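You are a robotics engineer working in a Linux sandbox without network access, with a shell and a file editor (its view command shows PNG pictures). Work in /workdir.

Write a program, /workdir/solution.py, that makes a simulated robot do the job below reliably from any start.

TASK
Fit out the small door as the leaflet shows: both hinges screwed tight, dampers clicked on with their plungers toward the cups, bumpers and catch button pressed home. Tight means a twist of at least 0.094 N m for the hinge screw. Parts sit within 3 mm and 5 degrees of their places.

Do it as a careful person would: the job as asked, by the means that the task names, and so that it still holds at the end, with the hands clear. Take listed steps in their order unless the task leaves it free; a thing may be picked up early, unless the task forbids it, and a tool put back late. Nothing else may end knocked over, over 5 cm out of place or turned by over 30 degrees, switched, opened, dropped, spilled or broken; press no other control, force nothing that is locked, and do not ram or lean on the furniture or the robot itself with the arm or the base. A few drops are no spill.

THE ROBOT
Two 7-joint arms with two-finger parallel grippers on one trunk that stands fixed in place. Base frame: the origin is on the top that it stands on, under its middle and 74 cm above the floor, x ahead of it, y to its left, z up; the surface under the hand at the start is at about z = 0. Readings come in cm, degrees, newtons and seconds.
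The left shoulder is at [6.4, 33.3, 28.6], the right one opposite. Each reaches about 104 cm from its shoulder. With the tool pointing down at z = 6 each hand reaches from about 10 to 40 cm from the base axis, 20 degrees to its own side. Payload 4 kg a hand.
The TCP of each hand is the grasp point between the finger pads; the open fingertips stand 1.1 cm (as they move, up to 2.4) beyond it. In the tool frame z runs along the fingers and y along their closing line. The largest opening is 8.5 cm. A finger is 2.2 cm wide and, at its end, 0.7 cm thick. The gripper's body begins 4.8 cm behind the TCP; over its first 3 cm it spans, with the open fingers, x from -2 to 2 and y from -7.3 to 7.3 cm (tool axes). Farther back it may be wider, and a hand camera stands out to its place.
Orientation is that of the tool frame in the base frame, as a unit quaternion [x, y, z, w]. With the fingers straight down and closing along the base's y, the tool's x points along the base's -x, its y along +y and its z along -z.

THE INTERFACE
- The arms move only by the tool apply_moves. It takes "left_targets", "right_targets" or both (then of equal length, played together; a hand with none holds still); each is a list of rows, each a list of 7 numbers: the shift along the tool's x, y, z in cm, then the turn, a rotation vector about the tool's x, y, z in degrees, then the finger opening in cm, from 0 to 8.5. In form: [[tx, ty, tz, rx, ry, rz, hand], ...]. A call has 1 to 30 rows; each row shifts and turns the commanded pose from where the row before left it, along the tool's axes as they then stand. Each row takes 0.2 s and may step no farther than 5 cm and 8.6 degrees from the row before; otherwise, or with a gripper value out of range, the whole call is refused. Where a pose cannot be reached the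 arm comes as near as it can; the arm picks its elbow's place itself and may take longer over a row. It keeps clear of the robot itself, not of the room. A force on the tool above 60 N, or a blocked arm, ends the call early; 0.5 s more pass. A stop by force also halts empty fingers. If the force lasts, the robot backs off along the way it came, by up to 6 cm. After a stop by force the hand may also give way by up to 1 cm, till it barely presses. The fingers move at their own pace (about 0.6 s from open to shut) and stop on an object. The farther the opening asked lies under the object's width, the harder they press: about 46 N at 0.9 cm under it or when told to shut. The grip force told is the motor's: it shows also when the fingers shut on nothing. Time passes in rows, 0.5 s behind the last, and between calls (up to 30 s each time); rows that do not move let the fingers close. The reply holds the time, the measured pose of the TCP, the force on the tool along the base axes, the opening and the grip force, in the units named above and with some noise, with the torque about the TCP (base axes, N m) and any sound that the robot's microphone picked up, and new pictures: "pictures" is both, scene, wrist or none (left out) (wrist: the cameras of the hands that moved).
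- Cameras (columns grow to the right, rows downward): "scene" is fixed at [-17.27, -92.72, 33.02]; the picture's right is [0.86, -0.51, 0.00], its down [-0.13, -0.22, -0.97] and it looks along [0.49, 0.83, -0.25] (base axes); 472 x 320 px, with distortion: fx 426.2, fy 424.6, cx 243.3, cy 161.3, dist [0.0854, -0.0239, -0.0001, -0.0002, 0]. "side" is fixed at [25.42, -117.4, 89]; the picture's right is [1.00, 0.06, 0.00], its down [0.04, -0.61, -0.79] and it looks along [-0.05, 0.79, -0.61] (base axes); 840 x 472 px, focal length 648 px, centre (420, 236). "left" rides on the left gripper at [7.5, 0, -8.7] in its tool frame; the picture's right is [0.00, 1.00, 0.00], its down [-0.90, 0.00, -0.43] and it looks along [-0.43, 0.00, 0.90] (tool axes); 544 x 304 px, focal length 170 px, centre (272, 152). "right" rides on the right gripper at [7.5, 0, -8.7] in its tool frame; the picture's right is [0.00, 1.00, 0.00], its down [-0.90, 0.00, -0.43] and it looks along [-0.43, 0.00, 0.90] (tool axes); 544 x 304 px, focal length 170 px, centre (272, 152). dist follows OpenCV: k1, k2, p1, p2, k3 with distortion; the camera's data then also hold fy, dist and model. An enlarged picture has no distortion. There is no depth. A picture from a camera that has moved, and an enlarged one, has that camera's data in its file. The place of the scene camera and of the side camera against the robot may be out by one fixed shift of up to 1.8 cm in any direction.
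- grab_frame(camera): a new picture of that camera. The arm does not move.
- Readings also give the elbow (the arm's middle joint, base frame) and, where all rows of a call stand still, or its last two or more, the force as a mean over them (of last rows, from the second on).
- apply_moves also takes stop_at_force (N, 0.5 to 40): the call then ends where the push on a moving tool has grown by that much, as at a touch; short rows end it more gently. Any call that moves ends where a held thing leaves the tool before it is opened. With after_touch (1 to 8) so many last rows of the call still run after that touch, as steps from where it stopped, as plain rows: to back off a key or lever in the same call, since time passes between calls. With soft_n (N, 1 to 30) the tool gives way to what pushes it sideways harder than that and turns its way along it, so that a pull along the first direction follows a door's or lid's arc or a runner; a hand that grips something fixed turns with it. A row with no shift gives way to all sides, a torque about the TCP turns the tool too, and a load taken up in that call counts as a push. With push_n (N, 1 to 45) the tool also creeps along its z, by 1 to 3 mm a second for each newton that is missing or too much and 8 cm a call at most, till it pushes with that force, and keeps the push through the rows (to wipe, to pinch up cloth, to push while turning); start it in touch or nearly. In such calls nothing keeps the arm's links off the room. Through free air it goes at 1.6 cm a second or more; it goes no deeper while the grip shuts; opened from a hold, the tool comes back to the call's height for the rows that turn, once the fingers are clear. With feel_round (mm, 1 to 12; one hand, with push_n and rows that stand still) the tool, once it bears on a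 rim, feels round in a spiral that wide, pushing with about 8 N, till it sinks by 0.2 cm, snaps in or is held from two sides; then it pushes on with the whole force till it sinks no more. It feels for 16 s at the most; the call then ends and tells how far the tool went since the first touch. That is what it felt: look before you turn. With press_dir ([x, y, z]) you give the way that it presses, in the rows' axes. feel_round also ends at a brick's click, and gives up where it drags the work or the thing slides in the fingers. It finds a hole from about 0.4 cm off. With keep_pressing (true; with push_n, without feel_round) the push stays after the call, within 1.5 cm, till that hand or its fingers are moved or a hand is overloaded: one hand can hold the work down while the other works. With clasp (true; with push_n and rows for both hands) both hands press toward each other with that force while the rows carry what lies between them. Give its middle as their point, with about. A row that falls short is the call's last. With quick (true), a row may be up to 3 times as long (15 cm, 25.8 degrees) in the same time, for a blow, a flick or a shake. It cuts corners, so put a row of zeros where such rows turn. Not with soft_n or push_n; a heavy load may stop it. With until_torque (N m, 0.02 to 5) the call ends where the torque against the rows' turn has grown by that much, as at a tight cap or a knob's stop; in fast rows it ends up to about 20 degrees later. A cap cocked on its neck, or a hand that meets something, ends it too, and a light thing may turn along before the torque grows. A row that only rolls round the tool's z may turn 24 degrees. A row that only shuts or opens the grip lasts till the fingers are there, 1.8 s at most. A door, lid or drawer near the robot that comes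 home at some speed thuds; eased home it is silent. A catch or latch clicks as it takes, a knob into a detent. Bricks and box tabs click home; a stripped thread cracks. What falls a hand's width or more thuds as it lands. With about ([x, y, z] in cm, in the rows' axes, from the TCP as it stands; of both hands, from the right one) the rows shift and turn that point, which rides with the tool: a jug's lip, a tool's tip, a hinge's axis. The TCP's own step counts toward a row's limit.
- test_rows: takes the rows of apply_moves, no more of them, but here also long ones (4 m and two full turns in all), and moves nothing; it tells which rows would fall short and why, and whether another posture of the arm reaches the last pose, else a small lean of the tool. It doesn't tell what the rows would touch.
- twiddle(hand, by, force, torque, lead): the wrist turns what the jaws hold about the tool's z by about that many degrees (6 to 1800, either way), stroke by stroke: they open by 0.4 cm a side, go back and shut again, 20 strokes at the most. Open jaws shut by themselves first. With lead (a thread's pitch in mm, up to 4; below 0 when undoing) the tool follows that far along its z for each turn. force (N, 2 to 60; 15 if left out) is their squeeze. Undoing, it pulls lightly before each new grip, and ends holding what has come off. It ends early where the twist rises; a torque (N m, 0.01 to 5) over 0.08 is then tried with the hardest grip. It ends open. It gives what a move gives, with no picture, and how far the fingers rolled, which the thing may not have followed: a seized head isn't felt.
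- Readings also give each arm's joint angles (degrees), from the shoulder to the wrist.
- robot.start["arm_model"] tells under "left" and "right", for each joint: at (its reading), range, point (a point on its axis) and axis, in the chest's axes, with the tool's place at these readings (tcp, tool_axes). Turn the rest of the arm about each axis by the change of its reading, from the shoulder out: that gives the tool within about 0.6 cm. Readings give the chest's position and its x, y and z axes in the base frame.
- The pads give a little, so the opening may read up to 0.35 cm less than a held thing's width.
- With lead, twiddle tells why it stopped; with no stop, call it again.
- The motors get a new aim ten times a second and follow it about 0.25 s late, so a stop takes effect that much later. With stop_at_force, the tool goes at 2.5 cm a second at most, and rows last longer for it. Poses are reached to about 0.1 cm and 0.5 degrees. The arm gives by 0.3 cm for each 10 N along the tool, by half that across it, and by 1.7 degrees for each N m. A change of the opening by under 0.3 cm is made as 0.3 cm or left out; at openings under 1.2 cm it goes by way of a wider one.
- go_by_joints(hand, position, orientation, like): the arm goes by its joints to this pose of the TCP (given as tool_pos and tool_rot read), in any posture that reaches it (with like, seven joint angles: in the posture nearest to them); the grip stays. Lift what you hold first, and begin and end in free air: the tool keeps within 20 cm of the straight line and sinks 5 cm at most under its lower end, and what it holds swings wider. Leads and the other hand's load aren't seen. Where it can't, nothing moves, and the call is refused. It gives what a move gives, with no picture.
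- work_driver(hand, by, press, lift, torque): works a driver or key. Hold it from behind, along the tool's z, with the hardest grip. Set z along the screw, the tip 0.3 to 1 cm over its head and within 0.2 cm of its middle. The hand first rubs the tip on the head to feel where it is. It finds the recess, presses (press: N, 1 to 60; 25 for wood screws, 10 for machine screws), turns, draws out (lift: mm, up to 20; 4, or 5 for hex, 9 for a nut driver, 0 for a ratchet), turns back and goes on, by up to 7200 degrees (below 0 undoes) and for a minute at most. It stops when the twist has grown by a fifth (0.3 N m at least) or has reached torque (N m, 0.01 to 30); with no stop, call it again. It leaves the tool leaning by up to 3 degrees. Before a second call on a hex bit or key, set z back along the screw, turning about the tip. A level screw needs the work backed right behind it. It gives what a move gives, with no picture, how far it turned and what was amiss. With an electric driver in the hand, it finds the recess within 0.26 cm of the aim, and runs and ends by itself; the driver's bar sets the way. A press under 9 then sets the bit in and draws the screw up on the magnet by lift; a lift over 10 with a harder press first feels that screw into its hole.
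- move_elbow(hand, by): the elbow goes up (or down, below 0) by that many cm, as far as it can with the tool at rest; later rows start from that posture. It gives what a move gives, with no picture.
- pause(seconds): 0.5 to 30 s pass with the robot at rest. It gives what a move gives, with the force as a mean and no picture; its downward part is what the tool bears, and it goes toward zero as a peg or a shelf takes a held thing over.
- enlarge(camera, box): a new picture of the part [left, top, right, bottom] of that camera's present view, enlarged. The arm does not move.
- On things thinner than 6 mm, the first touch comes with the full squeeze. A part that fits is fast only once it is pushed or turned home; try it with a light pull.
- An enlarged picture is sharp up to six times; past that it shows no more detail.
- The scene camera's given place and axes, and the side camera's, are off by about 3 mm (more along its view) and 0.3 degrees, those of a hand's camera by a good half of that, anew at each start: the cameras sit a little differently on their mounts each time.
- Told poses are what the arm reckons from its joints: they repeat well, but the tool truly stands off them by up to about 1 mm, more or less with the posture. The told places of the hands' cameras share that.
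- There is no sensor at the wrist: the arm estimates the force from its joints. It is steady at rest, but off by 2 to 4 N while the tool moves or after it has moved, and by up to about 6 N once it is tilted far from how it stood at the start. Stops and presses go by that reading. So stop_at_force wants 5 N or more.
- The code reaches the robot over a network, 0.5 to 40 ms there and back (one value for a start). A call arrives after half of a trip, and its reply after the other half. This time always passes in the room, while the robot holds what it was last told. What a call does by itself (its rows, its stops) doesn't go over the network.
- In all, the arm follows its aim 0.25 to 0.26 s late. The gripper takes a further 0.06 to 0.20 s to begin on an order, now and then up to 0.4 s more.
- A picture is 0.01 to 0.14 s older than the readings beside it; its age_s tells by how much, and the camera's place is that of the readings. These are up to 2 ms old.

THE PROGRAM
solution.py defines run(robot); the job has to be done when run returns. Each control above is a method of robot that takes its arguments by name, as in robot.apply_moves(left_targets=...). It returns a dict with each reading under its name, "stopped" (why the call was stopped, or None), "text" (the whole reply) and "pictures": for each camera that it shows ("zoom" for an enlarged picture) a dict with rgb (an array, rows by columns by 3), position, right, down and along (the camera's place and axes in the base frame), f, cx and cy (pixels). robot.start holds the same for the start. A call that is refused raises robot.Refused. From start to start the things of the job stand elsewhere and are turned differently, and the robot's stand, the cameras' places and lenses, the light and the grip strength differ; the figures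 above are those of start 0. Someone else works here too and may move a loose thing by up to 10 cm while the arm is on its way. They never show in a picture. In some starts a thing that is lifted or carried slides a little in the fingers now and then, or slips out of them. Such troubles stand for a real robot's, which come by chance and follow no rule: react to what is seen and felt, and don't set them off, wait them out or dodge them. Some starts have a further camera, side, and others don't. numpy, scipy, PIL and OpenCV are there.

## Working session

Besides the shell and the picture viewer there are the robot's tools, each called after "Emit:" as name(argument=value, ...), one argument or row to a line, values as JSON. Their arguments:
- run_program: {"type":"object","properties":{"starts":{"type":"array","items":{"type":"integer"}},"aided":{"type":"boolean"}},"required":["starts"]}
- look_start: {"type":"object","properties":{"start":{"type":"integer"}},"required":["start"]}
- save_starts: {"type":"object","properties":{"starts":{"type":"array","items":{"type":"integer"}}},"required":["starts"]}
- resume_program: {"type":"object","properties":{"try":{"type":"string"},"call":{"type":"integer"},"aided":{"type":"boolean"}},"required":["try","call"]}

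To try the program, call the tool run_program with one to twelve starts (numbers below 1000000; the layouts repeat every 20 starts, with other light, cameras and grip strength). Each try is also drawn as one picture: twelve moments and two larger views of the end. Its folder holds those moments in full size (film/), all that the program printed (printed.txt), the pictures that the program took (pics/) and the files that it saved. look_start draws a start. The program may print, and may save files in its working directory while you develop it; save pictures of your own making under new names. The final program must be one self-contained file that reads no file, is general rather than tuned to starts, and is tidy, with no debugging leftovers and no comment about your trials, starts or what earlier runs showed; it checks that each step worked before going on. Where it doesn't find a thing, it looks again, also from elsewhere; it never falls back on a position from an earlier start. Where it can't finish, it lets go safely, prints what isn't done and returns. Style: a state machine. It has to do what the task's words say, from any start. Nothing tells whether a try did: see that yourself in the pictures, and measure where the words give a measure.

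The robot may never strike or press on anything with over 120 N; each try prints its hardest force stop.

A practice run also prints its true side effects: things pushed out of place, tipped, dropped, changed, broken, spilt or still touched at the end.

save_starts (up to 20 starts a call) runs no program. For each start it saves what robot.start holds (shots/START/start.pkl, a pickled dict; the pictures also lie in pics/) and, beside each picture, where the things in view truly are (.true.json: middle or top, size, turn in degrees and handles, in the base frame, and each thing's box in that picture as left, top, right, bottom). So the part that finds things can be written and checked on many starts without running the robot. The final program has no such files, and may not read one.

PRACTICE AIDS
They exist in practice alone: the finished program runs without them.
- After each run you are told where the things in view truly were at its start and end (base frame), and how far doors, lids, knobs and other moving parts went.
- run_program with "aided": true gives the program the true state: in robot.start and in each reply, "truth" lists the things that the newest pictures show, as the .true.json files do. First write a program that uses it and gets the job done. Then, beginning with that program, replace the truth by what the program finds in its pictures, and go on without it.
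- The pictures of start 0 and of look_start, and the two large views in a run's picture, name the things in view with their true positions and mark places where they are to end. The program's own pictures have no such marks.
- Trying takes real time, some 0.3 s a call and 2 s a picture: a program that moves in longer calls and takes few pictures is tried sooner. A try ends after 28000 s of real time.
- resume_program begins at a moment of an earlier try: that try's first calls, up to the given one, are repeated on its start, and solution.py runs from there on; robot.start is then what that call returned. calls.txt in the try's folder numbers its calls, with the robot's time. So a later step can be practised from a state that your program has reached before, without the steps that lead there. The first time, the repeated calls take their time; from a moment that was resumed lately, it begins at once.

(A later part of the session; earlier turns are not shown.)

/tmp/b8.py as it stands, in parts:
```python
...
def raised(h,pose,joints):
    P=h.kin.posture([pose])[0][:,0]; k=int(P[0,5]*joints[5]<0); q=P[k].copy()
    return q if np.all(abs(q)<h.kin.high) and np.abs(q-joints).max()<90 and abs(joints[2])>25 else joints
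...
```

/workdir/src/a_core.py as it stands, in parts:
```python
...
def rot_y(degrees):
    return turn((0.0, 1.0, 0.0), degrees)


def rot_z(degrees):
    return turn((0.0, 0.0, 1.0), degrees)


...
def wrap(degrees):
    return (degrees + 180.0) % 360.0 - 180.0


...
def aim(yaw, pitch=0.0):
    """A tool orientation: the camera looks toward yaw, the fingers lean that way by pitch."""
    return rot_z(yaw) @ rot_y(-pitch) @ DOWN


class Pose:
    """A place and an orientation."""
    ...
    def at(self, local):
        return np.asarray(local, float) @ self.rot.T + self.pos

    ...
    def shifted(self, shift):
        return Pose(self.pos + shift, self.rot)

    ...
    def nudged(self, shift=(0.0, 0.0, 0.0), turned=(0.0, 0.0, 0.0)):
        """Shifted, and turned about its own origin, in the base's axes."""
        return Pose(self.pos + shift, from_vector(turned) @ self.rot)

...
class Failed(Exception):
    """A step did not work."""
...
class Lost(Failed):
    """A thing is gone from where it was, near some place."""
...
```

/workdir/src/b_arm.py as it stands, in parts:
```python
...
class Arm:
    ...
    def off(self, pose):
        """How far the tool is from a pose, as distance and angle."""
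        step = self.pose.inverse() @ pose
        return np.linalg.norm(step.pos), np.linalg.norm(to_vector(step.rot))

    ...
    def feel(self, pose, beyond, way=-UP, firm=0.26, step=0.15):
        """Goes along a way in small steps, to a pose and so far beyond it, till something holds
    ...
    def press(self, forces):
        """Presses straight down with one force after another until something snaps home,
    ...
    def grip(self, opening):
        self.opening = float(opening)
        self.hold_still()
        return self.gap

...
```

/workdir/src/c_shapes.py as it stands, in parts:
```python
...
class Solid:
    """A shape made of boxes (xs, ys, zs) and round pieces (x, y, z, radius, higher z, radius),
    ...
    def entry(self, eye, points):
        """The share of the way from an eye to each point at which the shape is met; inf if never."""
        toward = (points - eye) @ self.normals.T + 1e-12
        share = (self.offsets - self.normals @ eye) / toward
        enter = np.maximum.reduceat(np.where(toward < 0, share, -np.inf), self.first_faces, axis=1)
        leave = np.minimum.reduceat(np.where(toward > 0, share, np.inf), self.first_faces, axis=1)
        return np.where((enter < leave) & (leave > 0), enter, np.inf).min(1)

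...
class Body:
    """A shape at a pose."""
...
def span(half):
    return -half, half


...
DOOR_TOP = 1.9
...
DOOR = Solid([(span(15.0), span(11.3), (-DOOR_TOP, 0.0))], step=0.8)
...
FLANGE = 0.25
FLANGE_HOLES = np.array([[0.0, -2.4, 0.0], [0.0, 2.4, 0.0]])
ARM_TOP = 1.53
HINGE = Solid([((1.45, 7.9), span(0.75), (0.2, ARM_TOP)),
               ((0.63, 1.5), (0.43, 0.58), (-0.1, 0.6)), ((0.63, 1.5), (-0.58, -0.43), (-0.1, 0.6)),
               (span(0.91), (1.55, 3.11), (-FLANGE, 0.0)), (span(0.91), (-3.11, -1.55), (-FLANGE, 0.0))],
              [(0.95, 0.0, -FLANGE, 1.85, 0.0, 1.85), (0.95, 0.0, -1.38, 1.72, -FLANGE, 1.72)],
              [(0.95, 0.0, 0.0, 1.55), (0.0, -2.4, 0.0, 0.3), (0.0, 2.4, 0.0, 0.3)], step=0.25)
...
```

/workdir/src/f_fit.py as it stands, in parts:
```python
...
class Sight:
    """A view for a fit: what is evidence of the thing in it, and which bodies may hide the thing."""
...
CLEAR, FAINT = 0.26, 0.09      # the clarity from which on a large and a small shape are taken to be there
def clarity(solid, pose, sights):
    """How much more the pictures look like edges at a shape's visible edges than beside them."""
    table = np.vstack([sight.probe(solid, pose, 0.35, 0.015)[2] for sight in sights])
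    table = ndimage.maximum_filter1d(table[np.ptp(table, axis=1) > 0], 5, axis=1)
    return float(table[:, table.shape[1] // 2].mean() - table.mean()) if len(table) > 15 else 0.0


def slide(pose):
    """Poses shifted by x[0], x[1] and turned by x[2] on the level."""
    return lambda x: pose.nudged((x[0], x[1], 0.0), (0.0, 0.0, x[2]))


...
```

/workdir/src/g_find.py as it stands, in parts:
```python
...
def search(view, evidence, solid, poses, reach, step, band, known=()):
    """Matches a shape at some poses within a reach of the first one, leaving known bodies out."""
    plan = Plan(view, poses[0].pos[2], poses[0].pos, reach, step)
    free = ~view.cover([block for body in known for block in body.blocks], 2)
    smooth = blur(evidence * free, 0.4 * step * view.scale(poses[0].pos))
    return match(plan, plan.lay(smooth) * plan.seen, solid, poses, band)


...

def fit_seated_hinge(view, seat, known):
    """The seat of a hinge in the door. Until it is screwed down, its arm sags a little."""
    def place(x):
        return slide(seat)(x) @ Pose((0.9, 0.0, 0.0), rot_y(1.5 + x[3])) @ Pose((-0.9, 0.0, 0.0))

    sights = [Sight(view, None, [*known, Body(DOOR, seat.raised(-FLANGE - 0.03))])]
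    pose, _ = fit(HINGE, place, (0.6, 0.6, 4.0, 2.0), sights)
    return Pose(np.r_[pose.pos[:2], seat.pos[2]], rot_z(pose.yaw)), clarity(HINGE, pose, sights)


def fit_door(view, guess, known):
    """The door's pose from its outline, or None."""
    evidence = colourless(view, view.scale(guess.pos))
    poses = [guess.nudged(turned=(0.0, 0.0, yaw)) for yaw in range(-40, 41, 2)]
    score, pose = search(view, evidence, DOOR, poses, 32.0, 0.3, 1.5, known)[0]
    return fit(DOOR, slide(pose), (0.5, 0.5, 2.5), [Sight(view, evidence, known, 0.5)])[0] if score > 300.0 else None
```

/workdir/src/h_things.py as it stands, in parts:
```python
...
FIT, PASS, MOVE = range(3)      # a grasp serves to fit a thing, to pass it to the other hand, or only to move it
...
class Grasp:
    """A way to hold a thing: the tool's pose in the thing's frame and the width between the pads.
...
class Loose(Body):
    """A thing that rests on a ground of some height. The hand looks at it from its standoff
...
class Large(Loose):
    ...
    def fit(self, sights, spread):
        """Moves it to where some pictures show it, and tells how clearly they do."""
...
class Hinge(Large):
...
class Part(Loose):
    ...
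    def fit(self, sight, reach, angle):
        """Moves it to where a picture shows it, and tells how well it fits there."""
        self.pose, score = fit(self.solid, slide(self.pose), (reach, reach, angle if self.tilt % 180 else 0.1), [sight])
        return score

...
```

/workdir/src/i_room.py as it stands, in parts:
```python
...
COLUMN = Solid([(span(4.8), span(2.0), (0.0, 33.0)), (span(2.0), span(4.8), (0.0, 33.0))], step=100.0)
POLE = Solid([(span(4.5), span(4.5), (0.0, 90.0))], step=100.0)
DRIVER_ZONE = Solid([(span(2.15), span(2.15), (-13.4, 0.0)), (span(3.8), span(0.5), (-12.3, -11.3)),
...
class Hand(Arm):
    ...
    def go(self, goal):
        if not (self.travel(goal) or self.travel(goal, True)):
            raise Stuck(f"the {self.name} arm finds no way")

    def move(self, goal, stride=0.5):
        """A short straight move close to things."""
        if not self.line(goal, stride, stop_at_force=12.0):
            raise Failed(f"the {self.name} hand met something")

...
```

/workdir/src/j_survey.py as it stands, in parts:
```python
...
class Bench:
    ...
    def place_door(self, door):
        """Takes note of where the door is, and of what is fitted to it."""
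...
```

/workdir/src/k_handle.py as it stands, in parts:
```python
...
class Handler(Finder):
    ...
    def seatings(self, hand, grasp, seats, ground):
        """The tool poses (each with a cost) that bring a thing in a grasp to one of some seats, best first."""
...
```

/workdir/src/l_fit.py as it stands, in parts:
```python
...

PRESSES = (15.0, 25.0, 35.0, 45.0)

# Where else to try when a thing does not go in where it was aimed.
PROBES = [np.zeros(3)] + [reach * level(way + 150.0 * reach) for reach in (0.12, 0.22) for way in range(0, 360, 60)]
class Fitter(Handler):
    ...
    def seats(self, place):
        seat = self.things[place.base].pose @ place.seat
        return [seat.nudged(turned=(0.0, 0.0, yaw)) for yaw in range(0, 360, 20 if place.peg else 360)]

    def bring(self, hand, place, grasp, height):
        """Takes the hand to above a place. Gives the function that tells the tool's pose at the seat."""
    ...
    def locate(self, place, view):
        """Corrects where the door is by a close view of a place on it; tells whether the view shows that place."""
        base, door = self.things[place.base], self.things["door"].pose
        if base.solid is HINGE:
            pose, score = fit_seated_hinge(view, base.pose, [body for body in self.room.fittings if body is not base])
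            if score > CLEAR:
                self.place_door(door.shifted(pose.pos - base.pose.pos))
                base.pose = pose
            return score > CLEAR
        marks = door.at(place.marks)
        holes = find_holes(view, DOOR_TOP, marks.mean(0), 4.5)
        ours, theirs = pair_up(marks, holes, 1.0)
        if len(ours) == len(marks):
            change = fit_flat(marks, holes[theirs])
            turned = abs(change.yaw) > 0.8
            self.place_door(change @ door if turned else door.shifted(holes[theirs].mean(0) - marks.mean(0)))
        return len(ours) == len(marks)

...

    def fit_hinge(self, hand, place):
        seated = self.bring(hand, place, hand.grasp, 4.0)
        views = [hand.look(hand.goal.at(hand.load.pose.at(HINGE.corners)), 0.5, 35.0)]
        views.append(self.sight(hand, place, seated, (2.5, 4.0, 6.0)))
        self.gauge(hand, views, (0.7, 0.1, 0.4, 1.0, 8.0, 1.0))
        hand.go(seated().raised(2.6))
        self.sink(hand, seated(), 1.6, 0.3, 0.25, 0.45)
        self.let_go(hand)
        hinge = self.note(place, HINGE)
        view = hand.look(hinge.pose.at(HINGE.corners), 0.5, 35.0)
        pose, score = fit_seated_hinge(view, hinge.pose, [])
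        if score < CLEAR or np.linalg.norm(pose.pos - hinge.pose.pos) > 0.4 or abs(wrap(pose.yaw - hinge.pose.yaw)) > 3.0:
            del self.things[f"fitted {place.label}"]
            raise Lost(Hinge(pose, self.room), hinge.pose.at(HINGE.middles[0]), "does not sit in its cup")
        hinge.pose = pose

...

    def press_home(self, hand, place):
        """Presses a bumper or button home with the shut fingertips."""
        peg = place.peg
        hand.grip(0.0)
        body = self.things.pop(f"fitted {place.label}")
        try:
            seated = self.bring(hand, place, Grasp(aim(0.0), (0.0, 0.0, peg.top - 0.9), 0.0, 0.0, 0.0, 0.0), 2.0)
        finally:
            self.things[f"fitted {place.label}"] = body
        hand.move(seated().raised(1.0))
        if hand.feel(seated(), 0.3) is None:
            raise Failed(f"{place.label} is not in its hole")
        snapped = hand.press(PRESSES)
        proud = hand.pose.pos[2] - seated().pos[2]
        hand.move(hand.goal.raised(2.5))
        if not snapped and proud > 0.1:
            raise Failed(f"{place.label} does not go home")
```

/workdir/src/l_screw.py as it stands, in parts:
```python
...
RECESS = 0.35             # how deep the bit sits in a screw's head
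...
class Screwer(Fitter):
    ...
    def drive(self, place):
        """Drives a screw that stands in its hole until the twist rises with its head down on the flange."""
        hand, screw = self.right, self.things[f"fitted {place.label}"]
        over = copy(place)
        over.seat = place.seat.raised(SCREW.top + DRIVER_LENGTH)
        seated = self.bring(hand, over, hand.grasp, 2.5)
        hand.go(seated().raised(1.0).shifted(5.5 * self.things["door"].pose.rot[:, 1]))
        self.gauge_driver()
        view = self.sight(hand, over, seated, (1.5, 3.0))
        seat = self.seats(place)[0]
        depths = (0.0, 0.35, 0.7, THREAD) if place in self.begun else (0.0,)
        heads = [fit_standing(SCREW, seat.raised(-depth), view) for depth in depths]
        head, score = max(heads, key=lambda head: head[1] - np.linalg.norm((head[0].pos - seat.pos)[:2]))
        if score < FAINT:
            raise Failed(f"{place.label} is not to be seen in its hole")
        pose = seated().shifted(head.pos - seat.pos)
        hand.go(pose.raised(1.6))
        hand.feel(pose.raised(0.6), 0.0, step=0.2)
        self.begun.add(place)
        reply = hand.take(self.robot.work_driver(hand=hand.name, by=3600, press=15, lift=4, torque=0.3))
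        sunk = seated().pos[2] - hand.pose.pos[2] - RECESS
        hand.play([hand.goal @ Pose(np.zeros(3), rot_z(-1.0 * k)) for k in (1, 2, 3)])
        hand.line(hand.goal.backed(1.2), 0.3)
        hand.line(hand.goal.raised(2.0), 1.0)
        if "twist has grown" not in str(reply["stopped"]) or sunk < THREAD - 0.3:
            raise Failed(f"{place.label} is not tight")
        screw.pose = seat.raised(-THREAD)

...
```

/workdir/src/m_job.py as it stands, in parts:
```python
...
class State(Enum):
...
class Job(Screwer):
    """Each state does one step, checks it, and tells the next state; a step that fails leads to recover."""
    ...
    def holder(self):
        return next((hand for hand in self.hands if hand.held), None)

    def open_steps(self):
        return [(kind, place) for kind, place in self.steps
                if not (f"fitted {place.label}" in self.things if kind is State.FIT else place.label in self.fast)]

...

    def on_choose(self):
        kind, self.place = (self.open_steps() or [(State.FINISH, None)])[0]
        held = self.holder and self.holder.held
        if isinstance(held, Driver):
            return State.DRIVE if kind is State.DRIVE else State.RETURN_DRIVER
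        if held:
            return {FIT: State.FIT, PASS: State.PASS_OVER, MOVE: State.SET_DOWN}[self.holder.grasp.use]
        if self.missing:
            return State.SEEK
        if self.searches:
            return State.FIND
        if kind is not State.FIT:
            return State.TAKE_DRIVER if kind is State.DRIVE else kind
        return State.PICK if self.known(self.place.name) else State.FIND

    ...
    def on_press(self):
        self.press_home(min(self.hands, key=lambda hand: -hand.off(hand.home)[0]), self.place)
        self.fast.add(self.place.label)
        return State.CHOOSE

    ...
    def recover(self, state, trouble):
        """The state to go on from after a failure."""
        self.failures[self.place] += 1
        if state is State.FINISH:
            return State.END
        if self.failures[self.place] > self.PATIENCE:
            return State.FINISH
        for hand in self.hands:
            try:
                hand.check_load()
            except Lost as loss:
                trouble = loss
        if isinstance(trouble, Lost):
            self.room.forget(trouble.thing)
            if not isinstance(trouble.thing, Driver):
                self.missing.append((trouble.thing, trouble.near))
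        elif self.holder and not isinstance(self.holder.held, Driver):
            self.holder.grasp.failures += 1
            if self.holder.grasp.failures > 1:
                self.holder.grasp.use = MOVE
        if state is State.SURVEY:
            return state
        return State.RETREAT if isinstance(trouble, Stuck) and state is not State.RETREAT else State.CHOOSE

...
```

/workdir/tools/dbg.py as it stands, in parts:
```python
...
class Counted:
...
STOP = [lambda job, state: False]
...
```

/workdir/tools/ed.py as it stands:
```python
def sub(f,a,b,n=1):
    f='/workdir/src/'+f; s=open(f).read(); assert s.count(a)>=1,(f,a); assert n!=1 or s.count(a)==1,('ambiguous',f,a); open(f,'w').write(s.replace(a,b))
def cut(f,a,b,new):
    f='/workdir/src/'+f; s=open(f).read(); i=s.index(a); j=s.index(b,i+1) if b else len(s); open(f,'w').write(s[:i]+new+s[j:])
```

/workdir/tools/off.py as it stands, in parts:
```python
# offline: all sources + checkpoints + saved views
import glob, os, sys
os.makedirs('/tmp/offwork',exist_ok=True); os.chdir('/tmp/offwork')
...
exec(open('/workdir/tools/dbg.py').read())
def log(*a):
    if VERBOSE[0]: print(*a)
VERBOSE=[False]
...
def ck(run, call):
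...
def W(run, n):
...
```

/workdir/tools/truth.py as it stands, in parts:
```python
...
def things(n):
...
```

View /workdir/view/a.png

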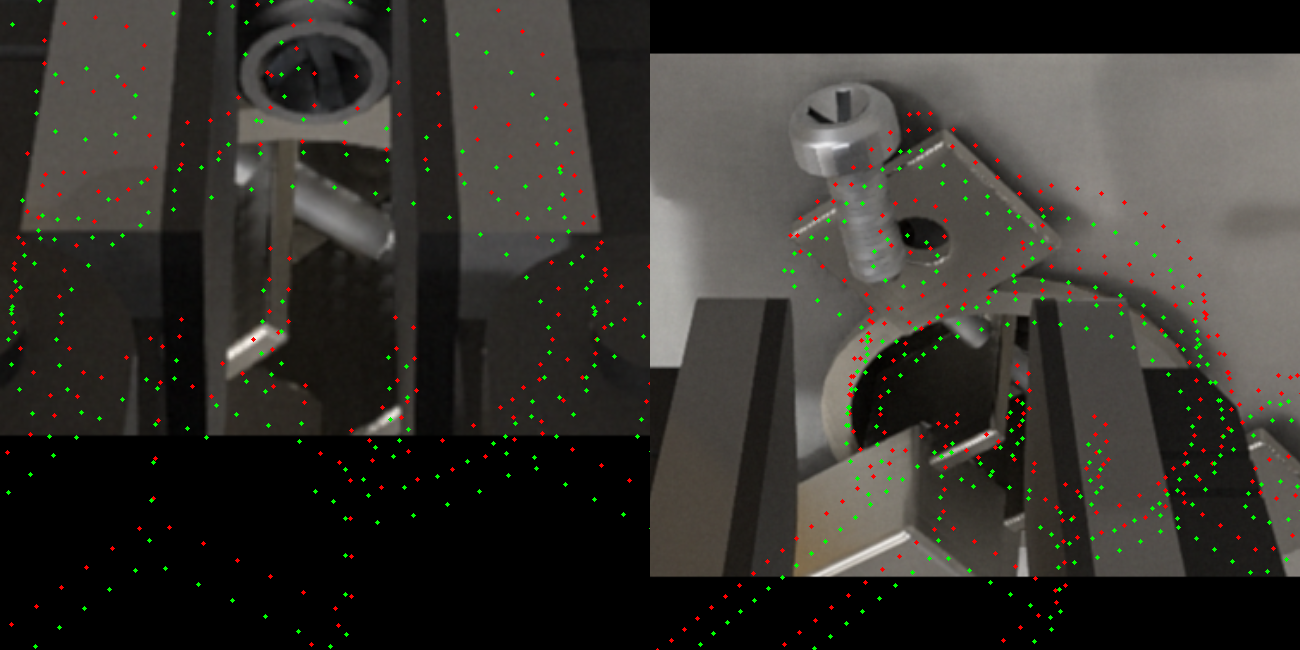

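```bash
cd /workdir; cat > /tmp/e.py <<'EOF'
exec(open('/workdir/tools/ed.py').read())
sub('i_room.py','POLE = Solid([(span(4.5), span(4.5), (0.0, 90.0))], step=100.0)','POLE = Solid([(span(4.5), span(4.5), (0.0, 90.0)), (span(6.6), span(6.6), (0.0, 6.0))], step=100.0)')
cut('l_fit.py','    def press_home(self, hand, place):','        if not snapped and proud','''    def press_home(self, place):
        """Presses a bumper or button home with the shut fingertips."""
        tips = Grasp(aim(0.0), (0.0, 0.0, place.peg.top - PEG_DEPTH + 0.6), 0.0, 0.0, 0.0, 0.0)
        hand = min(self.hands, key=lambda hand: (self.seatings(hand, tips, self.seats(place), DOOR_TOP) or [(99.0,)])[0][0])
        hand.grip(0.0)
        home = self.bring(hand, place, tips, 1.5)().raised(-0.6)
        hand.move(home.raised(1.0))
        if hand.feel(home, 0.3) is None:
            hand.move(home.raised(2.5))
            raise self.missed(place, "is not in its hole")
        snapped = hand.press(PRESSES)
        proud = hand.pose.pos[2] - home.pos[2]
        hand.move(hand.goal.raised(2.5))
''')
sub('l_fit.py','PRESSES = (15.0, 25.0, 35.0, 45.0)\n','PRESSES = (15.0, 25.0, 35.0, 45.0)\nPEG_DEPTH = 0.9           # how far a bumper or button goes into its hole\n')
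sub('l_fit.py','''    def fit_hinge(self, hand, place):''','''    def missed(self, place, how):
        """Takes note that a thing is not at its place after all, and gives the trouble to raise."""
        body = self.things.pop(f"fitted {place.label}")
        return Lost(Loose(place.name, body.solid, body.pose, DOOR_TOP), body.pose.at(body.solid.middles[0]), how)

    def fit_hinge(self, hand, place):''')
sub('l_fit.py','''            del self.things[f"fitted {place.label}"]
            raise Lost(Hinge(pose, self.room), hinge.pose.at(HINGE.middles[0]), "does not sit in its cup")
''','''            raise self.missed(place, "does not sit in its cup")
''')
sub('l_fit.py','''            del self.things[f"fitted {place.label}"]
            raise Lost(part, body.pose.pos, "does not stand in its hole")
''','''            raise self.missed(place, "does not stand in its hole")
''')
sub('l_screw.py','''        if score < FAINT:
            raise Failed(f"{place.label} is not to be seen in its hole")
        pose = seated().shifted(head.pos - seat.pos)
        hand.go(pose.raised(1.6))
        hand.feel(pose.raised(0.6), 0.0, step=0.2)
''','''        pose = seated().shifted((head.pos - seat.pos) * (score > FAINT))
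        hand.go(pose.raised(1.6))
        if score <= FAINT:
            felt = hand.feel(pose, RECESS + 0.3 + depths[-1])
            hand.move(pose.raised(1.6))
            if felt is None:
                raise self.missed(place, "is neither seen nor felt in its hole")
            pose = pose.raised(min(0.0, felt + RECESS))
        hand.feel(pose.raised(0.6), 0.0, step=0.2)
''')
sub('m_job.py','self.press_home(min(self.hands, key=lambda hand: -hand.off(hand.home)[0]), self.place)','self.press_home(self.place)')
cut('m_job.py','    def on_choose(self):','        if self.missing:','''    def on_choose(self):
        kind, self.place = (self.open_steps() or [(State.FINISH, None)])[0]
        held = self.holder and self.holder.held
        if self.failures[self.place] > self.PATIENCE:
            return State.RETURN_DRIVER if isinstance(held, Driver) else State.SET_DOWN if held else State.FINISH
        if isinstance(held, Driver):
            return State.DRIVE if kind is State.DRIVE else State.RETURN_DRIVER
        if held:
            return {FIT: State.FIT, PASS: State.PASS_OVER, MOVE: State.SET_DOWN}[self.holder.grasp.use]
''')
sub('m_job.py','''        if state is State.FINISH:
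            return State.END
        if self.failures[self.place] > self.PATIENCE:
            return State.FINISH
''','''        if self.failures[self.place] > self.PATIENCE + 3:
            return State.END
''')
sub('m_job.py','''        if state is State.SURVEY:
            return state
''','''        if state is State.SURVEY:
            return state if self.failures[self.place] < 4 else State.END
''')
EOF
python3 /tmp/e.py; cat > /tmp/d2.py <<'EOF'
sa=__import__('sys').argv[1:]
exec(open('/workdir/tools/off.py').read())
import re,time
def cases():
    for d in sorted(glob.glob('/workdir/runs/03[012]_*')):
        L=[]
        for l in open(d+'/log.txt'):
            m=re.search(r'fit_seated_hinge \(v(\d+) \[(.*?)\]y(\S+?)t.*-> \(\[(.*?)\]y(\S+?)t\S+ (\S+)\)',l)
            if m: L.append((int(m[1]),np.array(m[2].split(),float),float(m[3]),np.array(m[4].split(),float),float(m[5]),float(m[6])))
        for c in L: yield (d,*c)
def multi(view, seat, known):
    sights = [Sight(view, None, [*known, Body(DOOR, seat.raised(-FLANGE - 0.03))])]
    def one(guess, spread):
        def place(x):
            return slide(guess)(x) @ Pose((0.9, 0.0, 0.0), rot_y(1.5 + x[3])) @ Pose((-0.9, 0.0, 0.0))
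        pose,_=fit(HINGE, place, spread, sights)
        return Pose(np.r_[pose.pos[:2], seat.pos[2]], rot_z(pose.yaw)), clarity(HINGE, pose, sights)
    R=[one(seat.nudged(turned=(0,0,y)),s) for y,s in ((0,(0.25,0.25,2,2)),(0,(0.6,0.6,4,2)),(-5,(0.6,0.6,3,2)),(5,(0.6,0.6,3,2)))]
    b=max(R,key=lambda r:r[1]); R.append(one(b[0],(0.25,0.25,2,2)))
    return max(R,key=lambda r:r[1]),[r[1] for r in R]
if __name__=='__main__' and sa:
  for k,(d,n,g,gy,r,ry,sc) in enumerate(cases()):
    if k%2!=int(sa[0]) or sc>0.33: continue
    j=ck(d,n); seat=Pose(g,rot_z(gy)); known=[b for b in j.room.fittings if not (b.solid is HINGE and np.linalg.norm(b.pose.pos-g)<3)]
    t=time.process_time(); (p,s),al=multi(W(d,n),seat,known)
    print(k,d[-11:],n,f'old {sc:.2f} new {s:.2f}',(p.pos-r)[:2],f'{wrap(p.yaw-ry):.1f}',np.array(al),f'{time.process_time()-t:.1f}s')
EOF
/tmp/two /tmp/d2.py
```

```text
1 030_start13 206 old 0.28 new 0.30 [-0.06 0. ] 0.1 [0.29 0.28 0.3 0.21 0.29] 0.3s
4 030_start13 541 old 0.23 new 0.25 [-0.07 -0. ] -1.3 [0.24 0.24 0.25 0.17 0.24] 0.3s
6 030_start13 752 old 0.23 new 0.37 [-0.08 -0.02] -1.7 [0.04 0.23 0.12 0.24 0.37] 0.3s
10 030_start13 868 old 0.29 new 0.31 [0.04 0.01] 0.2 [0.15 0.31 0.16 0.27 0.17] 0.3s
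11 030_start13 886 old 0.32 new 0.32 [ 0.01 -0. ] -0.5 [0.25 0.3 0.32 0.11 0.26] 0.3s
21 031_start13 427 old 0.28 new 0.32 [0.09 0.02] 1.7 [0.31 0.3 0.25 0.3 0.32] 0.3s
22 031_start13 672 old 0.24 new 0.38 [-0.07 -0.02] -1.6 [0.37 0.37 0.13 0.37 0.38] 0.3s
29 031_start13 916 old 0.30 new 0.31 [ 0. -0.] -0.1 [0.3 0.3 0.31 0.22 0.29] 0.4s
30 031_start13 928 old 0.27 new 0.27 [0.01 0. ] 0.0 [0.26 0.27 0.26 0.2 0.27] 0.4s
32 031_start17 201 old 0.31 new 0.31 [-0.01 -0. ] 0.1 [0.3 0.31 0.31 0.31 0.31] 0.3s
33 031_start17 299 old 0.31 new 0.35 [0.03 0.04] -0.1 [0.31 0.33 0.33 0.32 0.35] 0.3s
34 031_start17 409 old 0.12 new 0.42 [-0.7 0.05] -2.7 [0.09 0.12 0.41 0.05 0.42] 0.2s
35 031_start17 414 old 0.27 new 0.40 [ 0.14 -0.05] -2.0 [0.09 0.28 0.4 0.07 0.4 ] 0.3s
36 031_start17 495 old 0.19 new 0.41 [0. 0.1] 5.7 [0.19 0.19 0.15 0.37 0.41] 0.3s
37 031_start17 499 old 0.10 new 0.43 [-0.46 -0.57] 3.9 [0.12 0.12 0.12 0.42 0.43] 0.3s
39 031_start17 670 old 0.15 new 0.28 [-0.27 0.02] -0.1 [0.25 0.28 0.23 0.14 0.27] 0.3s
40 031_start17 673 old 0.26 new 0.28 [0. 0.] 0.1 [0.27 0.27 0.26 0.11 0.28] 0.3s
41 031_start17 683 old 0.30 new 0.32 [ 0.04 -0.01] 0.6 [0.31 0.29 0.28 0.2 0.32] 0.3s
44 031_start17 959 old 0.28 new 0.30 [ 0.01 -0. ] -0.1 [0.3 0.29 0.12 0.24 0.28] 0.3s
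49 031_start17 1153 old 0.07 new 0.09 [0.35 0.57] -5.8 [0.07 0.05 0.09 0.06 0.09] 0.3s
50 031_start17 1158 old 0.05 new 0.07 [-0.67 0.11] 0.3 [0.07 0.06 0.06 0.06 0.07] 0.3s
51 031_start17 1168 old 0.31 new 0.31 [0.03 0. ] -0.9 [0.28 0.31 0.31 0.29 0.28] 0.3s
53 /031_start8 211 old 0.31 new 0.35 [ 0.03 -0.05] -0.2 [0.34 0.35 0.35 0.31 0.31] 0.3s
56 032_start16 336 old 0.31 new 0.33 [0.02 0. ] 0.6 [0.33 0.32 0.3 0.33 0.31] 0.3s
58 032_start16 605 old 0.30 new 0.31 [ 0.01 -0. ] 0.3 [0.3 0.3 0.2 0.27 0.31] 0.3s
59 /032_start4 118 old 0.33 new 0.34 [0.01 0. ] 0.3 [0.33 0.33 0.34 0.34 0.34] 0.2s
63 /032_start7 343 old 0.30 new 0.34 [ 0.01 -0. ] 0.4 [0.34 0.34 0.23 0.18 0.33] 0.3s
64 /032_start9 120 old 0.31 new 0.36 [ 0. -0.01] -0.6 [0.32 0.31 0.36 0.32 0.32] 0.2s
66 /032_start9 383 old 0.26 new 0.31 [-0.01 0.02] 1.1 [0.29 0.3 0.13 0.12 0.31] 0.3s
67 /032_start9 599 old 0.32 new 0.32 [ 0. -0.01] -0.1 [0.32 0.32 0.2 0.29 0.32] 0.3s
68 /032_start9 731 old 0.22 new 0.37 [-0.08 0.01] 1.6 [0.37 0.22 0.14 0.15 0.37] 0.3s
69 /032_start9 736 old 0.25 new 0.25 [-0. -0.01] -0.4 [0.24 0.25 0.24 0.15 0.24] 0.3s
70 /032_start9 745 old 0.28 new 0.35 [-0.16 -0.03] -1.3 [0.3 0.28 0.35 0.18 0.34] 0.3s
73 /032_start9 1140 old 0.23 new 0.26 [-0.13 -0.02] 0.3 [0.22 0.23 0.21 0.26 0.23] 0.3s
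74 /032_start9 1145 old 0.32 new 0.33 [-0. -0.] -0.1 [0.32 0.33 0.17 0.32 0.31] 0.3s
```

```bash
cd /workdir; cat > /tmp/e.py <<'EOF'
exec(open('/workdir/tools/ed.py').read())
cut('g_find.py','def fit_seated_hinge(','def fit_door(','''def fit_seated_hinge(view, seat, known):
    """The seat of a hinge in the door, and how clearly it shows. Until it
    is screwed down, it may turn in its cup and its arm sags a little."""
    def settle(guess, spread):
        def place(x):
            return slide(guess)(x) @ Pose((0.9, 0.0, 0.0), rot_y(1.5 + x[3])) @ Pose((-0.9, 0.0, 0.0))

        pose, _ = fit(HINGE, place, spread, sights)
        return Pose(np.r_[pose.pos[:2], seat.pos[2]], rot_z(pose.yaw)), clarity(HINGE, pose, sights)

    sights = [Sight(view, None, [*known, Body(DOOR, seat.raised(-FLANGE - 0.03))])]
    found = [settle(seat.nudged(turned=(0.0, 0.0, yaw)), (0.6, 0.6, 3.0, 2.0)) for yaw in range(-6, 7, 3)]
    found += [settle(pose, (0.25, 0.25, 2.0, 2.0)) for pose in [seat] + [pose for pose, _ in found]]
    return max(found, key=lambda entry: entry[1])


''')
sub('l_fit.py','self.place_door(door.shifted(pose.pos - base.pose.pos))','self.place_door(door.shifted(pose.at(CUP) - base.pose.at(CUP)))')
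sub('c_shapes.py','ARM_TOP = 1.53\n','CUP = np.array([0.95, 0.0, 0.0])\nARM_TOP = 1.53\n')
sub('g_find.py','Pose((0.9, 0.0, 0.0), rot_y(1.5 + x[3])) @ Pose((-0.9, 0.0, 0.0))','Pose(CUP, rot_y(1.5 + x[3])) @ Pose(-CUP)')
EOF
python3 /tmp/e.py; cat > tools/e18.py <<'EOF'
def run(robot):
    STOP[0] = lambda job, state: sum(job.failures.values()) >= 8
    Job(Counted(robot)).run()
EOF
tools/mk tools/e18.py; cat > tools/undef.py <<'EOF'
# poor man's pyflakes: names used but never bound, and top-level names never used
import ast, builtins, glob, collections
src=''.join(open(f).read() for f in sorted(glob.glob('/workdir/src/[a-z]_*.py'))); t=ast.parse(src)
bound=set(dir(builtins)); used=collections.Counter(); attrs=collections.Counter(); defs=[]
for n in ast.walk(t):
    if isinstance(n,ast.Name): (bound.add(n.id) if not isinstance(n.ctx,ast.Load) else used.update([n.id]))
    elif isinstance(n,(ast.FunctionDef,ast.ClassDef)): bound.add(n.name); defs.append(n.name)
    elif isinstance(n,ast.arg): bound.add(n.arg)
    elif isinstance(n,ast.alias): bound.add((n.asname or n.name).split('.')[0]); defs.append((n.asname or n.name))
    elif isinstance(n,ast.ExceptHandler) and n.name: bound.add(n.name)
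    elif isinstance(n,ast.Attribute) and isinstance(n.ctx,ast.Load): attrs[n.attr]+=1
tops=[x.id for n in t.body if isinstance(n,ast.Assign) for tg in n.targets for x in ast.walk(tg) if isinstance(x,ast.Name)]
print('undefined:',[n for n in used if n not in bound]); print('unused:',[n for n in defs+tops if not used[n] and not attrs[n] and not n.startswith(('__','on_'))])
print('long lines:',sum(len(l)>130 for l in src.split('\n')),'lines',src.count('\n'))
EOF
python3 tools/undef.py
```

```text
undefined: []
unused: []
long lines: 4 lines 2531
```

Emit:
run_program(
  starts=[60,61,66,74],
)

```text
start 60: the program ran to its end; ended at 633 s after 547 calls; force stops 0; side effects: dr screw2 is still touched; picture: runs/034_start60/film.png
truly, at the start (base frame, cm): small door middle [30.7, -7.3, 1.0], turned 90.0 degrees; soft-close hinge middle [37.8, 22.1, 2.4], turned -90.0 degrees; soft-close hinge middle [37.8, 13.7, 2.4], turned -90.0 degrees; clip-on damper middle [27.8, 22.1, 3.7], turned -90.0 degrees; clip-on damper middle [27.8, 13.7, 3.7], turned -90.0 degrees; hinge screw middle [21.0, -51.3, 0.3], turned 180.0 degrees; hinge screw middle [16.1, -40.6, 0.3], turned 175.0 degrees; hinge screw middle [17.2, -44.6, 0.3], turned 119.0 degrees; push-in bumper middle [28.1, -47.3, 0.6], turned 173.0 degrees; catch button middle [28.8, -42.5, 2.3], turned -90.0 degrees; cross screwdriver middle [41.0, -46.0, 10.1], turned -104.0 degrees; electric cross screwdriver middle [42.9, -37.7, 15.9], turned -104.0 degrees; door leaflet middle [61.7, -15.9, 13.3], turned -88.0 degrees; way bar (green end pushed in: it drives in; red: o middle [42.4, -37.5, 10.8], slid to 0.5 (shut -0.5, open 0.5); tool block middle [42.0, -41.7, 3.5], turned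 -104.0 degrees; electric cross screwdriver shaft middle [43.0, -37.6, 5.5], turned to 0.0 degrees (shut 0.0, open 360.0)
truly, at the end (base frame, cm): small door middle [30.7, -6.9, 1.0], turned 91.0 degrees; soft-close hinge middle [42.3, -14.1, 2.0], turned 113.0 degrees; soft-close hinge middle [42.1, 1.9, 2.1], turned 90.0 degrees; clip-on damper middle [27.8, 22.1, 3.7], turned -90.0 degrees; clip-on damper middle [27.8, 13.7, 3.7], turned -90.0 degrees; hinge screw middle [40.6, -17.8, 2.4], turned 122.0 degrees; hinge screw middle [26.1, 56.1, 30.2], turned -64.0 degrees; hinge screw middle [16.1, -40.6, 0.3], turned 175.0 degrees; hinge screw middle [17.2, -44.6, 0.3], turned 119.0 degrees; push-in bumper middle [28.1, -47.3, 0.6], turned 173.0 degrees; catch button middle [28.8, -42.5, 2.3], turned -90.0 degrees; cross screwdriver middle [41.0, -46.0, 10.1], turned -104.0 degrees; electric cross screwdriver middle [42.9, -37.7, 15.9], turned -104.0 degrees; way bar (green end pushed in: it drives in; red: o middle [42.4, -37.5, 10.8], slid to 0.5 (shut -0.5, open 0.5); tool block middle [42.0, -41.7, 3.5], turned -104.0 degrees; screw board middle [26.0, -37.5, 1.1], turned -90.0 degrees
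truly, parts that move: way bar (green end pushed in: it drives in; red: o slides from -5 (shut) to 5 (open) mm: 5 at the start, 5 to 5 on the way, 5 at the end; electric cross screwdriver shaft turns from 0 (shut) to 360 (open) degrees: 0 at the start, 0 to 0 on the way, 0 at the end
fit: the screw does not stand in its hole
fit: the place of screw 1 is not to be seen
fit: the place of screw 1 is not to be seen
set down: there is no room to put the screw down
set down: there is no room to put the screw down
set down: there is no room to put the screw down
set down: there is no room to put the screw down
set down: there is no room to put the screw down
Not done: screw 1, screw 2, screw 3, screw 4, damper 1, damper 2, bumper 1, bumper 2, catch button 1

start 61: the program ran to its end; ended at 1668 s after 1395 calls; force stops 0; side effects: none; picture: runs/034_start61/film.png
truly, at the start (base frame, cm): small door middle [31.0, -2.8, 1.0], turned -89.0 degrees; soft-close hinge middle [42.4, 30.7, 2.2], turned -48.0 degrees; soft-close hinge middle [34.7, 18.8, 2.4], turned -92.0 degrees; clip-on damper middle [25.0, 27.6, 3.7], turned -92.0 degrees; clip-on damper middle [24.7, 19.3, 3.7], turned -92.0 degrees; hinge screw middle [21.3, -43.7, 0.3], turned 118.0 degrees; hinge screw middle [16.5, -33.9, 0.3], turned 114.0 degrees; hinge screw middle [17.6, -43.7, 0.3], turned 29.0 degrees; hinge screw middle [18.5, -29.5, 0.3], turned -127.0 degrees; push-in bumper middle [29.1, -23.0, 0.6], turned 47.0 degrees; push-in bumper middle [32.9, -24.3, 0.6], turned 95.0 degrees; catch button middle [36.6, -31.4, 0.6], turned 100.0 degrees; electric cross screwdriver middle [41.5, -32.5, 15.9], turned -72.0 degrees; way bar (green end pushed in: it drives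 in; red: o middle [41.0, -32.6, 10.8], slid to 0.5 (shut -0.5, open 0.5); cross screwdriver middle [44.3, -40.6, 10.1], turned -72.0 degrees; door leaflet middle [61.3, -2.5, 13.3], turned -89.0 degrees
truly, at the end (base frame, cm): small door middle [31.1, -2.6, 1.0], turned -89.0 degrees; soft-close hinge middle [19.3, 5.7, 2.2], turned -89.0 degrees; soft-close hinge middle [19.6, -11.4, 2.2], turned -88.0 degrees; clip-on damper middle [18.8, -11.4, 4.0], turned -88.0 degrees; clip-on damper middle [18.4, 5.7, 4.0], turned -90.0 degrees; push-in bumper middle [40.6, -14.9, 1.8], turned -99.0 degrees; push-in bumper middle [40.2, 10.1, 1.8], turned 114.0 degrees; catch button middle [40.4, -2.4, 1.8], turned 122.0 degrees; cross screwdriver middle [44.2, -40.4, 10.1], turned -71.0 degrees; electric cross screwdriver middle [41.4, -32.6, 15.9], turned -72.0 degrees; way bar (green end pushed in: it drives in; red: o middle [40.9, -32.6, 10.9], slid to 0.5 (shut -0.5, open 0.5); tool block middle [42.8, -36.4, 3.5], turned -71.0 degrees; electric cross screwdriver shaft middle [41.4, -32.4, 5.5], turned to -8267.3 degrees (shut 0.0, open 360.0); screw board middle [26.0, -32.5, 1.1], turned -90.0 degrees
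truly, parts that move: way bar (green end pushed in: it drives in; red: o slides from -5 (shut) to 5 (open) mm: 5 at the start, 5 to 5 on the way, 5 at the end; electric cross screwdriver shaft turns from 0 (shut) to 360 (open) degrees: 0 at the start, -8267.3 to 0 on the way, -8267.3 at the end
pick: the bumper is not where it was
The door is fitted out.

start 66: the program ran to its end; ended at 1044 s after 872 calls; force stops 0; side effects: dr screw2 is still touched; picture: runs/034_start66/film.png
truly, at the start (base frame, cm): small door middle [25.7, -1.2, 1.0], turned -12.0 degrees; soft-close hinge middle [34.8, 33.2, 2.4], turned -79.0 degrees; soft-close hinge middle [36.4, 24.9, 2.4], turned -79.0 degrees; clip-on damper middle [25.0, 31.2, 3.7], turned -79.0 degrees; clip-on damper middle [26.6, 23.0, 3.7], turned -79.0 degrees; hinge screw middle [18.3, -22.5, 0.3], turned -96.0 degrees; hinge screw middle [25.5, -39.0, 0.3], turned -95.0 degrees; hinge screw middle [18.1, -23.9, 0.3], turned 82.0 degrees; hinge screw middle [18.0, -41.5, 0.3], turned -92.0 degrees; push-in bumper middle [28.8, -22.5, 2.3], turned -90.0 degrees; push-in bumper middle [32.1, -31.7, 0.6], turned 101.0 degrees; catch button middle [28.8, -15.7, 0.8], turned -167.0 degrees; electric cross screwdriver middle [43.0, -27.4, 15.9], turned -104.0 degrees; cross screwdriver middle [41.1, -35.7, 10.1], turned -104.0 degrees; door leaflet middle [60.0, -1.1, 13.3], turned -90.0 degrees; way bar (green end pushed in: it drives in; red: o middle [42.6, -27.2, 10.8], slid to 0.5 (shut -0.5, open 0.5)
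truly, at the end (base frame, cm): small door middle [25.7, -1.3, 1.0], turned -12.0 degrees; soft-close hinge middle [15.0, -10.9, 2.1], turned -12.0 degrees; soft-close hinge middle [31.6, -14.4, 2.1], turned -12.0 degrees; clip-on damper middle [25.0, 31.2, 3.7], turned -79.0 degrees; clip-on damper middle [26.6, 23.0, 3.7], turned -79.0 degrees; hinge screw middle [30.0, -10.5, 2.8], turned 67.0 degrees; hinge screw middle [33.4, 1.3, 4.8], turned 103.0 degrees; hinge screw middle [18.0, -7.9, 2.8], turned 115.0 degrees; push-in bumper middle [28.8, -22.5, 2.3], turned -90.0 degrees; push-in bumper middle [32.1, -31.7, 0.6], turned 101.0 degrees; catch button middle [28.8, -15.7, 0.8], turned -167.0 degrees; door leaflet middle [60.0, -1.1, 13.3], turned -90.0 degrees; hinge board middle [32.1, 28.3, 1.7], turned -79.0 degrees; way bar (green end pushed in: it drives in; red: o middle [42.6, -27.2, 10.8], slid to 0.5 (shut -0.5, open 0.5); electric cross screwdriver shaft middle [43.1, -27.3, 5.5], turned to 0.0 degrees (shut 0.0, open 360.0); screw board middle [26.0, -27.5, 1.1], turned -90.0 degrees
truly, parts that move: way bar (green end pushed in: it drives in; red: o slides from -5 (shut) to 5 (open) mm: 5 at the start, 5 to 5 on the way, 5 at the end; electric cross screwdriver shaft turns from 0 (shut) to 360 (open) degrees: 0 at the start, 0 to 0 on the way, 0 at the end
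set down: there is no room to put the screw down
pick: the screw did not come between the fingers
pass over: the screw slipped out of the fingers
set down: the screw slipped out of the fingers
fit: the screw slipped out of the fingers
pass over: the hands find no place to meet
pass over: the hands find no place to meet
pass over: the hands find no place to meet
Not done: screw 4, screw 1, screw 2, screw 3, damper 1, damper 2, bumper 1, bumper 2, catch button 1

start 74: the program ran to its end; ended at 1673 s after 1300 calls; force stops 0; side effects: none; picture: runs/034_start74/film.png
truly, at the start (base frame, cm): small door middle [31.1, -2.2, 1.0], turned 1.0 degrees; soft-close hinge middle [35.8, 26.5, 2.4], turned -86.0 degrees; soft-close hinge middle [36.4, 18.1, 2.4], turned -86.0 degrees; clip-on damper middle [25.8, 25.8, 3.7], turned -86.0 degrees; clip-on damper middle [26.3, 17.4, 3.7], turned -86.0 degrees; hinge screw middle [17.0, -43.6, 0.3], turned -58.0 degrees; hinge screw middle [24.0, -45.7, 0.3], turned -4.0 degrees; hinge screw middle [17.8, -28.1, 0.3], turned -87.0 degrees; hinge screw middle [19.6, -35.0, 0.3], turned -65.0 degrees; push-in bumper middle [32.1, -28.5, 0.8], turned 51.0 degrees; catch button middle [32.5, -40.7, 0.6], turned -169.0 degrees; electric cross screwdriver middle [40.2, -26.7, 15.9], turned -97.0 degrees; cross screwdriver middle [39.3, -35.2, 10.1], turned -97.0 degrees; way bar (green end pushed in: it drives in; red: o middle [39.8, -26.6, 10.8], slid to 0.5 (shut -0.5, open 0.5); electric cross screwdriver shaft middle [40.3, -26.6, 5.5], turned to 0.0 degrees (shut 0.0, open 360.0); tool block middle [39.8, -30.8, 3.5], turned -97.0 degrees
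truly, at the end (base frame, cm): small door middle [31.1, -2.4, 1.0], turned 1.0 degrees; soft-close hinge middle [22.7, -14.2, 2.2], turned 0.0 degrees; soft-close hinge middle [39.8, -13.9, 2.2], turned 1.0 degrees; clip-on damper middle [39.8, -14.8, 4.0], turned 1.0 degrees; clip-on damper middle [22.8, -15.0, 4.0], turned 0.0 degrees; hinge screw middle [25.1, -10.6, 1.6], turned -126.0 degrees; hinge screw middle [20.3, -10.7, 1.6], turned 56.0 degrees; hinge screw middle [37.3, -10.4, 1.6], turned -101.0 degrees; hinge screw middle [42.1, -10.3, 1.6], turned -115.0 degrees; push-in bumper middle [32.1, -28.5, 0.8], turned 51.0 degrees; catch button middle [32.6, -40.7, 0.6], turned -169.0 degrees; electric cross screwdriver shaft middle [40.1, -26.6, 5.5], turned to -8213.6 degrees (shut 0.0, open 360.0); tool block middle [39.7, -30.9, 3.5], turned -97.0 degrees; way bar (green end pushed in: it drives in; red: o middle [39.6, -26.4, 10.8], slid to 0.5 (shut -0.5, open 0.5); screw board middle [26.0, -32.5, 1.1], turned -90.0 degrees; cross screwdriver middle [39.2, -35.2, 10.1], turned -97.0 degrees
truly, parts that move: way bar (green end pushed in: it drives in; red: o slides from -5 (shut) to 5 (open) mm: 5 at the start, 5 to 5 on the way, 5 at the end; electric cross screwdriver shaft turns from 0 (shut) to 360 (open) degrees: 0 at the start, -8213.6 to 0 on the way, -8213.6 at the end
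pick: the screw did not come between the fingers
pick: the bumper did not come between the fingers
pick: the bumper is not where it was
pick: the bumper is not where it was
pick: the bumper is not where it was
pick: the bumper is not where it was
pick: the bumper is not where it was
pick: the bumper is not where it was
Not done: bumper 2, catch button 1
```

```bash
cd /workdir; ls runs | tail -4; W=200 tools/lg 034_start60 | grep -v "feel\|= fit_seated" | sed -n 1,200p | cut -c1-190 | tail -62
```

```text
034_start60
034_start61
034_start66
034_start74
[208 288s] = refit (hinge@[41.41 21.98 2.39]y179.5t3.3 v0208 .) -> 0.74
[217 298s] grip left 1.6 [0.9 0.6 1.8]
[218 299s] lifted gap 1.6
[218 299s] STATE FIT hinge 1
[230 314s] = held (v0225 v0230) shift [ 0. -0.06 -0.03] turn [-0.72 -0.01 0.27] score 0.38
[316 379s] STATE PICK hinge 2
[316 379s] > pick (left hinge@[41.35 13.6 2.4 ]y179.8t3.7 Fw1.5c0.0) lean [-0. -4. 0.] yaw 180 spare [2.]
[322 389s] = refit (hinge@[41.35 13.6 2.4 ]y179.8t3.7 v0322 .) -> 0.72
[331 398s] grip left 1.6 [ 0.1 -0.8 1.5]
[332 399s] lifted gap 1.6
[332 399s] STATE FIT hinge 2
[341 408s] = held (v0336 v0341) shift [-0.02 -0.06 -0. ] turn [-0.48 0.36 0.16] score 0.34
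[361 423s] STATE PICK screw 1
[361 423s] > pick (right screw0@[ 23.53 -31.35 2.87]y-0.1t0.0 Fw0.9c0.1) lean [-17. 10. 0.] yaw -120 spare [2.]
[370 440s] = refit (screw0@[ 23.53 -31.35 2.87]y-0.1t0.0 v0370 .) -> 0.87
[381 450s] grip right 0.92 [-0.9 0.8 3.7]
[382 451s] lifted gap 0.92
[382 451s] STATE FIT screw 1
[400 463s] = held (v0387 v0399) shift [-0.03 0. 0.03] turn [-1.36 2.65 0.01] score 0.16
[412 473s] = fit_standing (. [ 38.98 -17.67 3.35]y-0.4t0.0 v0412) -> ([ 38.61 -17.42 3.35]y-0.4t0.0 0.07)
[412 473s] TROUBLE the screw does not stand in its hole
[412 473s] STATE SEEK screw 1
[420 478s] = identify_small ((v0416 v0420) [ 38.98 -17.67 1.9 ] .) -> screw80@[ 40.2 -17.98 2.4 ]y23.3t80.0
[420 478s] STATE FIND screw 1
[420 478s] STATE PICK screw 1
[420 478s] > pick (right screw80@[ 21.3 -50.75 0.5 ]y-125.8t80.0 Mw0.9c0.3) lean [ 16. -12. 0.] yaw -126 spare [2.]
[426 489s] = refit (screw80@[ 21.3 -50.75 0.5 ]y-125.8t80.0 v0426 .) -> 0.70
[437 499s] grip right 0.88 [-2.2 0.1 0.4]
[438 500s] lifted gap 0.88
[438 500s] STATE SET_DOWN screw 1
[453 521s] STATE SEEK screw 1
[463 534s] = identify_small ((v0459 v0463) [31.35 -0.6 1.9 ] .) -> screw80@[31.78 -0.12 2.4 ]y-122.9t80.0
[463 534s] STATE FIND screw 1
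[463 534s] STATE PICK screw 1
[463 534s] > pick (right screw80@[31.78 -0.12 2.4 ]y-122.9t80.0 Pw0.5c-0.1) lean [-0. -0. 0.] yaw -123 spare [2.]
[471 551s] = refit (screw80@[31.78 -0.12 2.4 ]y-122.9t80.0 v0471 .) -> 0.80
[482 561s] grip right 0.41 [-0.6 -1.4 2.7]
[483 562s] lifted gap 0.41
[483 562s] STATE PASS_OVER screw 1
[493 575s] = fit_offered (screw80@[31.77 0.11 2.4 ]y-122.6t80.0 [33.04 4.01 10.93]y-66.5t64.9 (v0490 v0493) .) -> ([32.98 3.85 10.76]y-68.2t62.9 0.29)
[501 582s] grip left 0.88 [ 1.7 1.3 -0.7]
[506 592s] STATE FIT screw 1
[521 604s] = fit_door (v0521 [30.81 -6.95 1.9 ]y90.1t0.0 ) -> [30.69 -6.92 1.9 ]y90.8t0.0
[525 608s] TROUBLE the place of screw 1 is not to be seen
[525 608s] STATE FIT screw 1
[540 618s] = fit_door (v0540 [30.69 -6.92 1.9 ]y90.8t0.0 ) -> [30.68 -6.91 1.9 ]y90.9t0.0
[544 622s] TROUBLE the place of screw 1 is not to be seen
[544 622s] STATE SET_DOWN screw 1
[544 622s] TROUBLE there is no room to put the screw down
[544 622s] STATE RETREAT screw 1
[547 633s] STATE SET_DOWN screw 1
[547 633s] TROUBLE there is no room to put the screw down
[547 633s] STATE RETREAT screw 1
[547 633s] STATE SET_DOWN screw 1
[547 633s] TROUBLE there is no room to put the screw down
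[547 633s] STATE RETREAT screw 1
[547 633s] STATE SET_DOWN screw 1
[547 633s] TROUBLE there is no room to put the screw down
[547 633s] STATE RETREAT screw 1
[547 633s] STATE SET_DOWN screw 1
[547 633s] TROUBLE there is no room to put the screw down
[547 633s] STATE RETREAT screw 1
```

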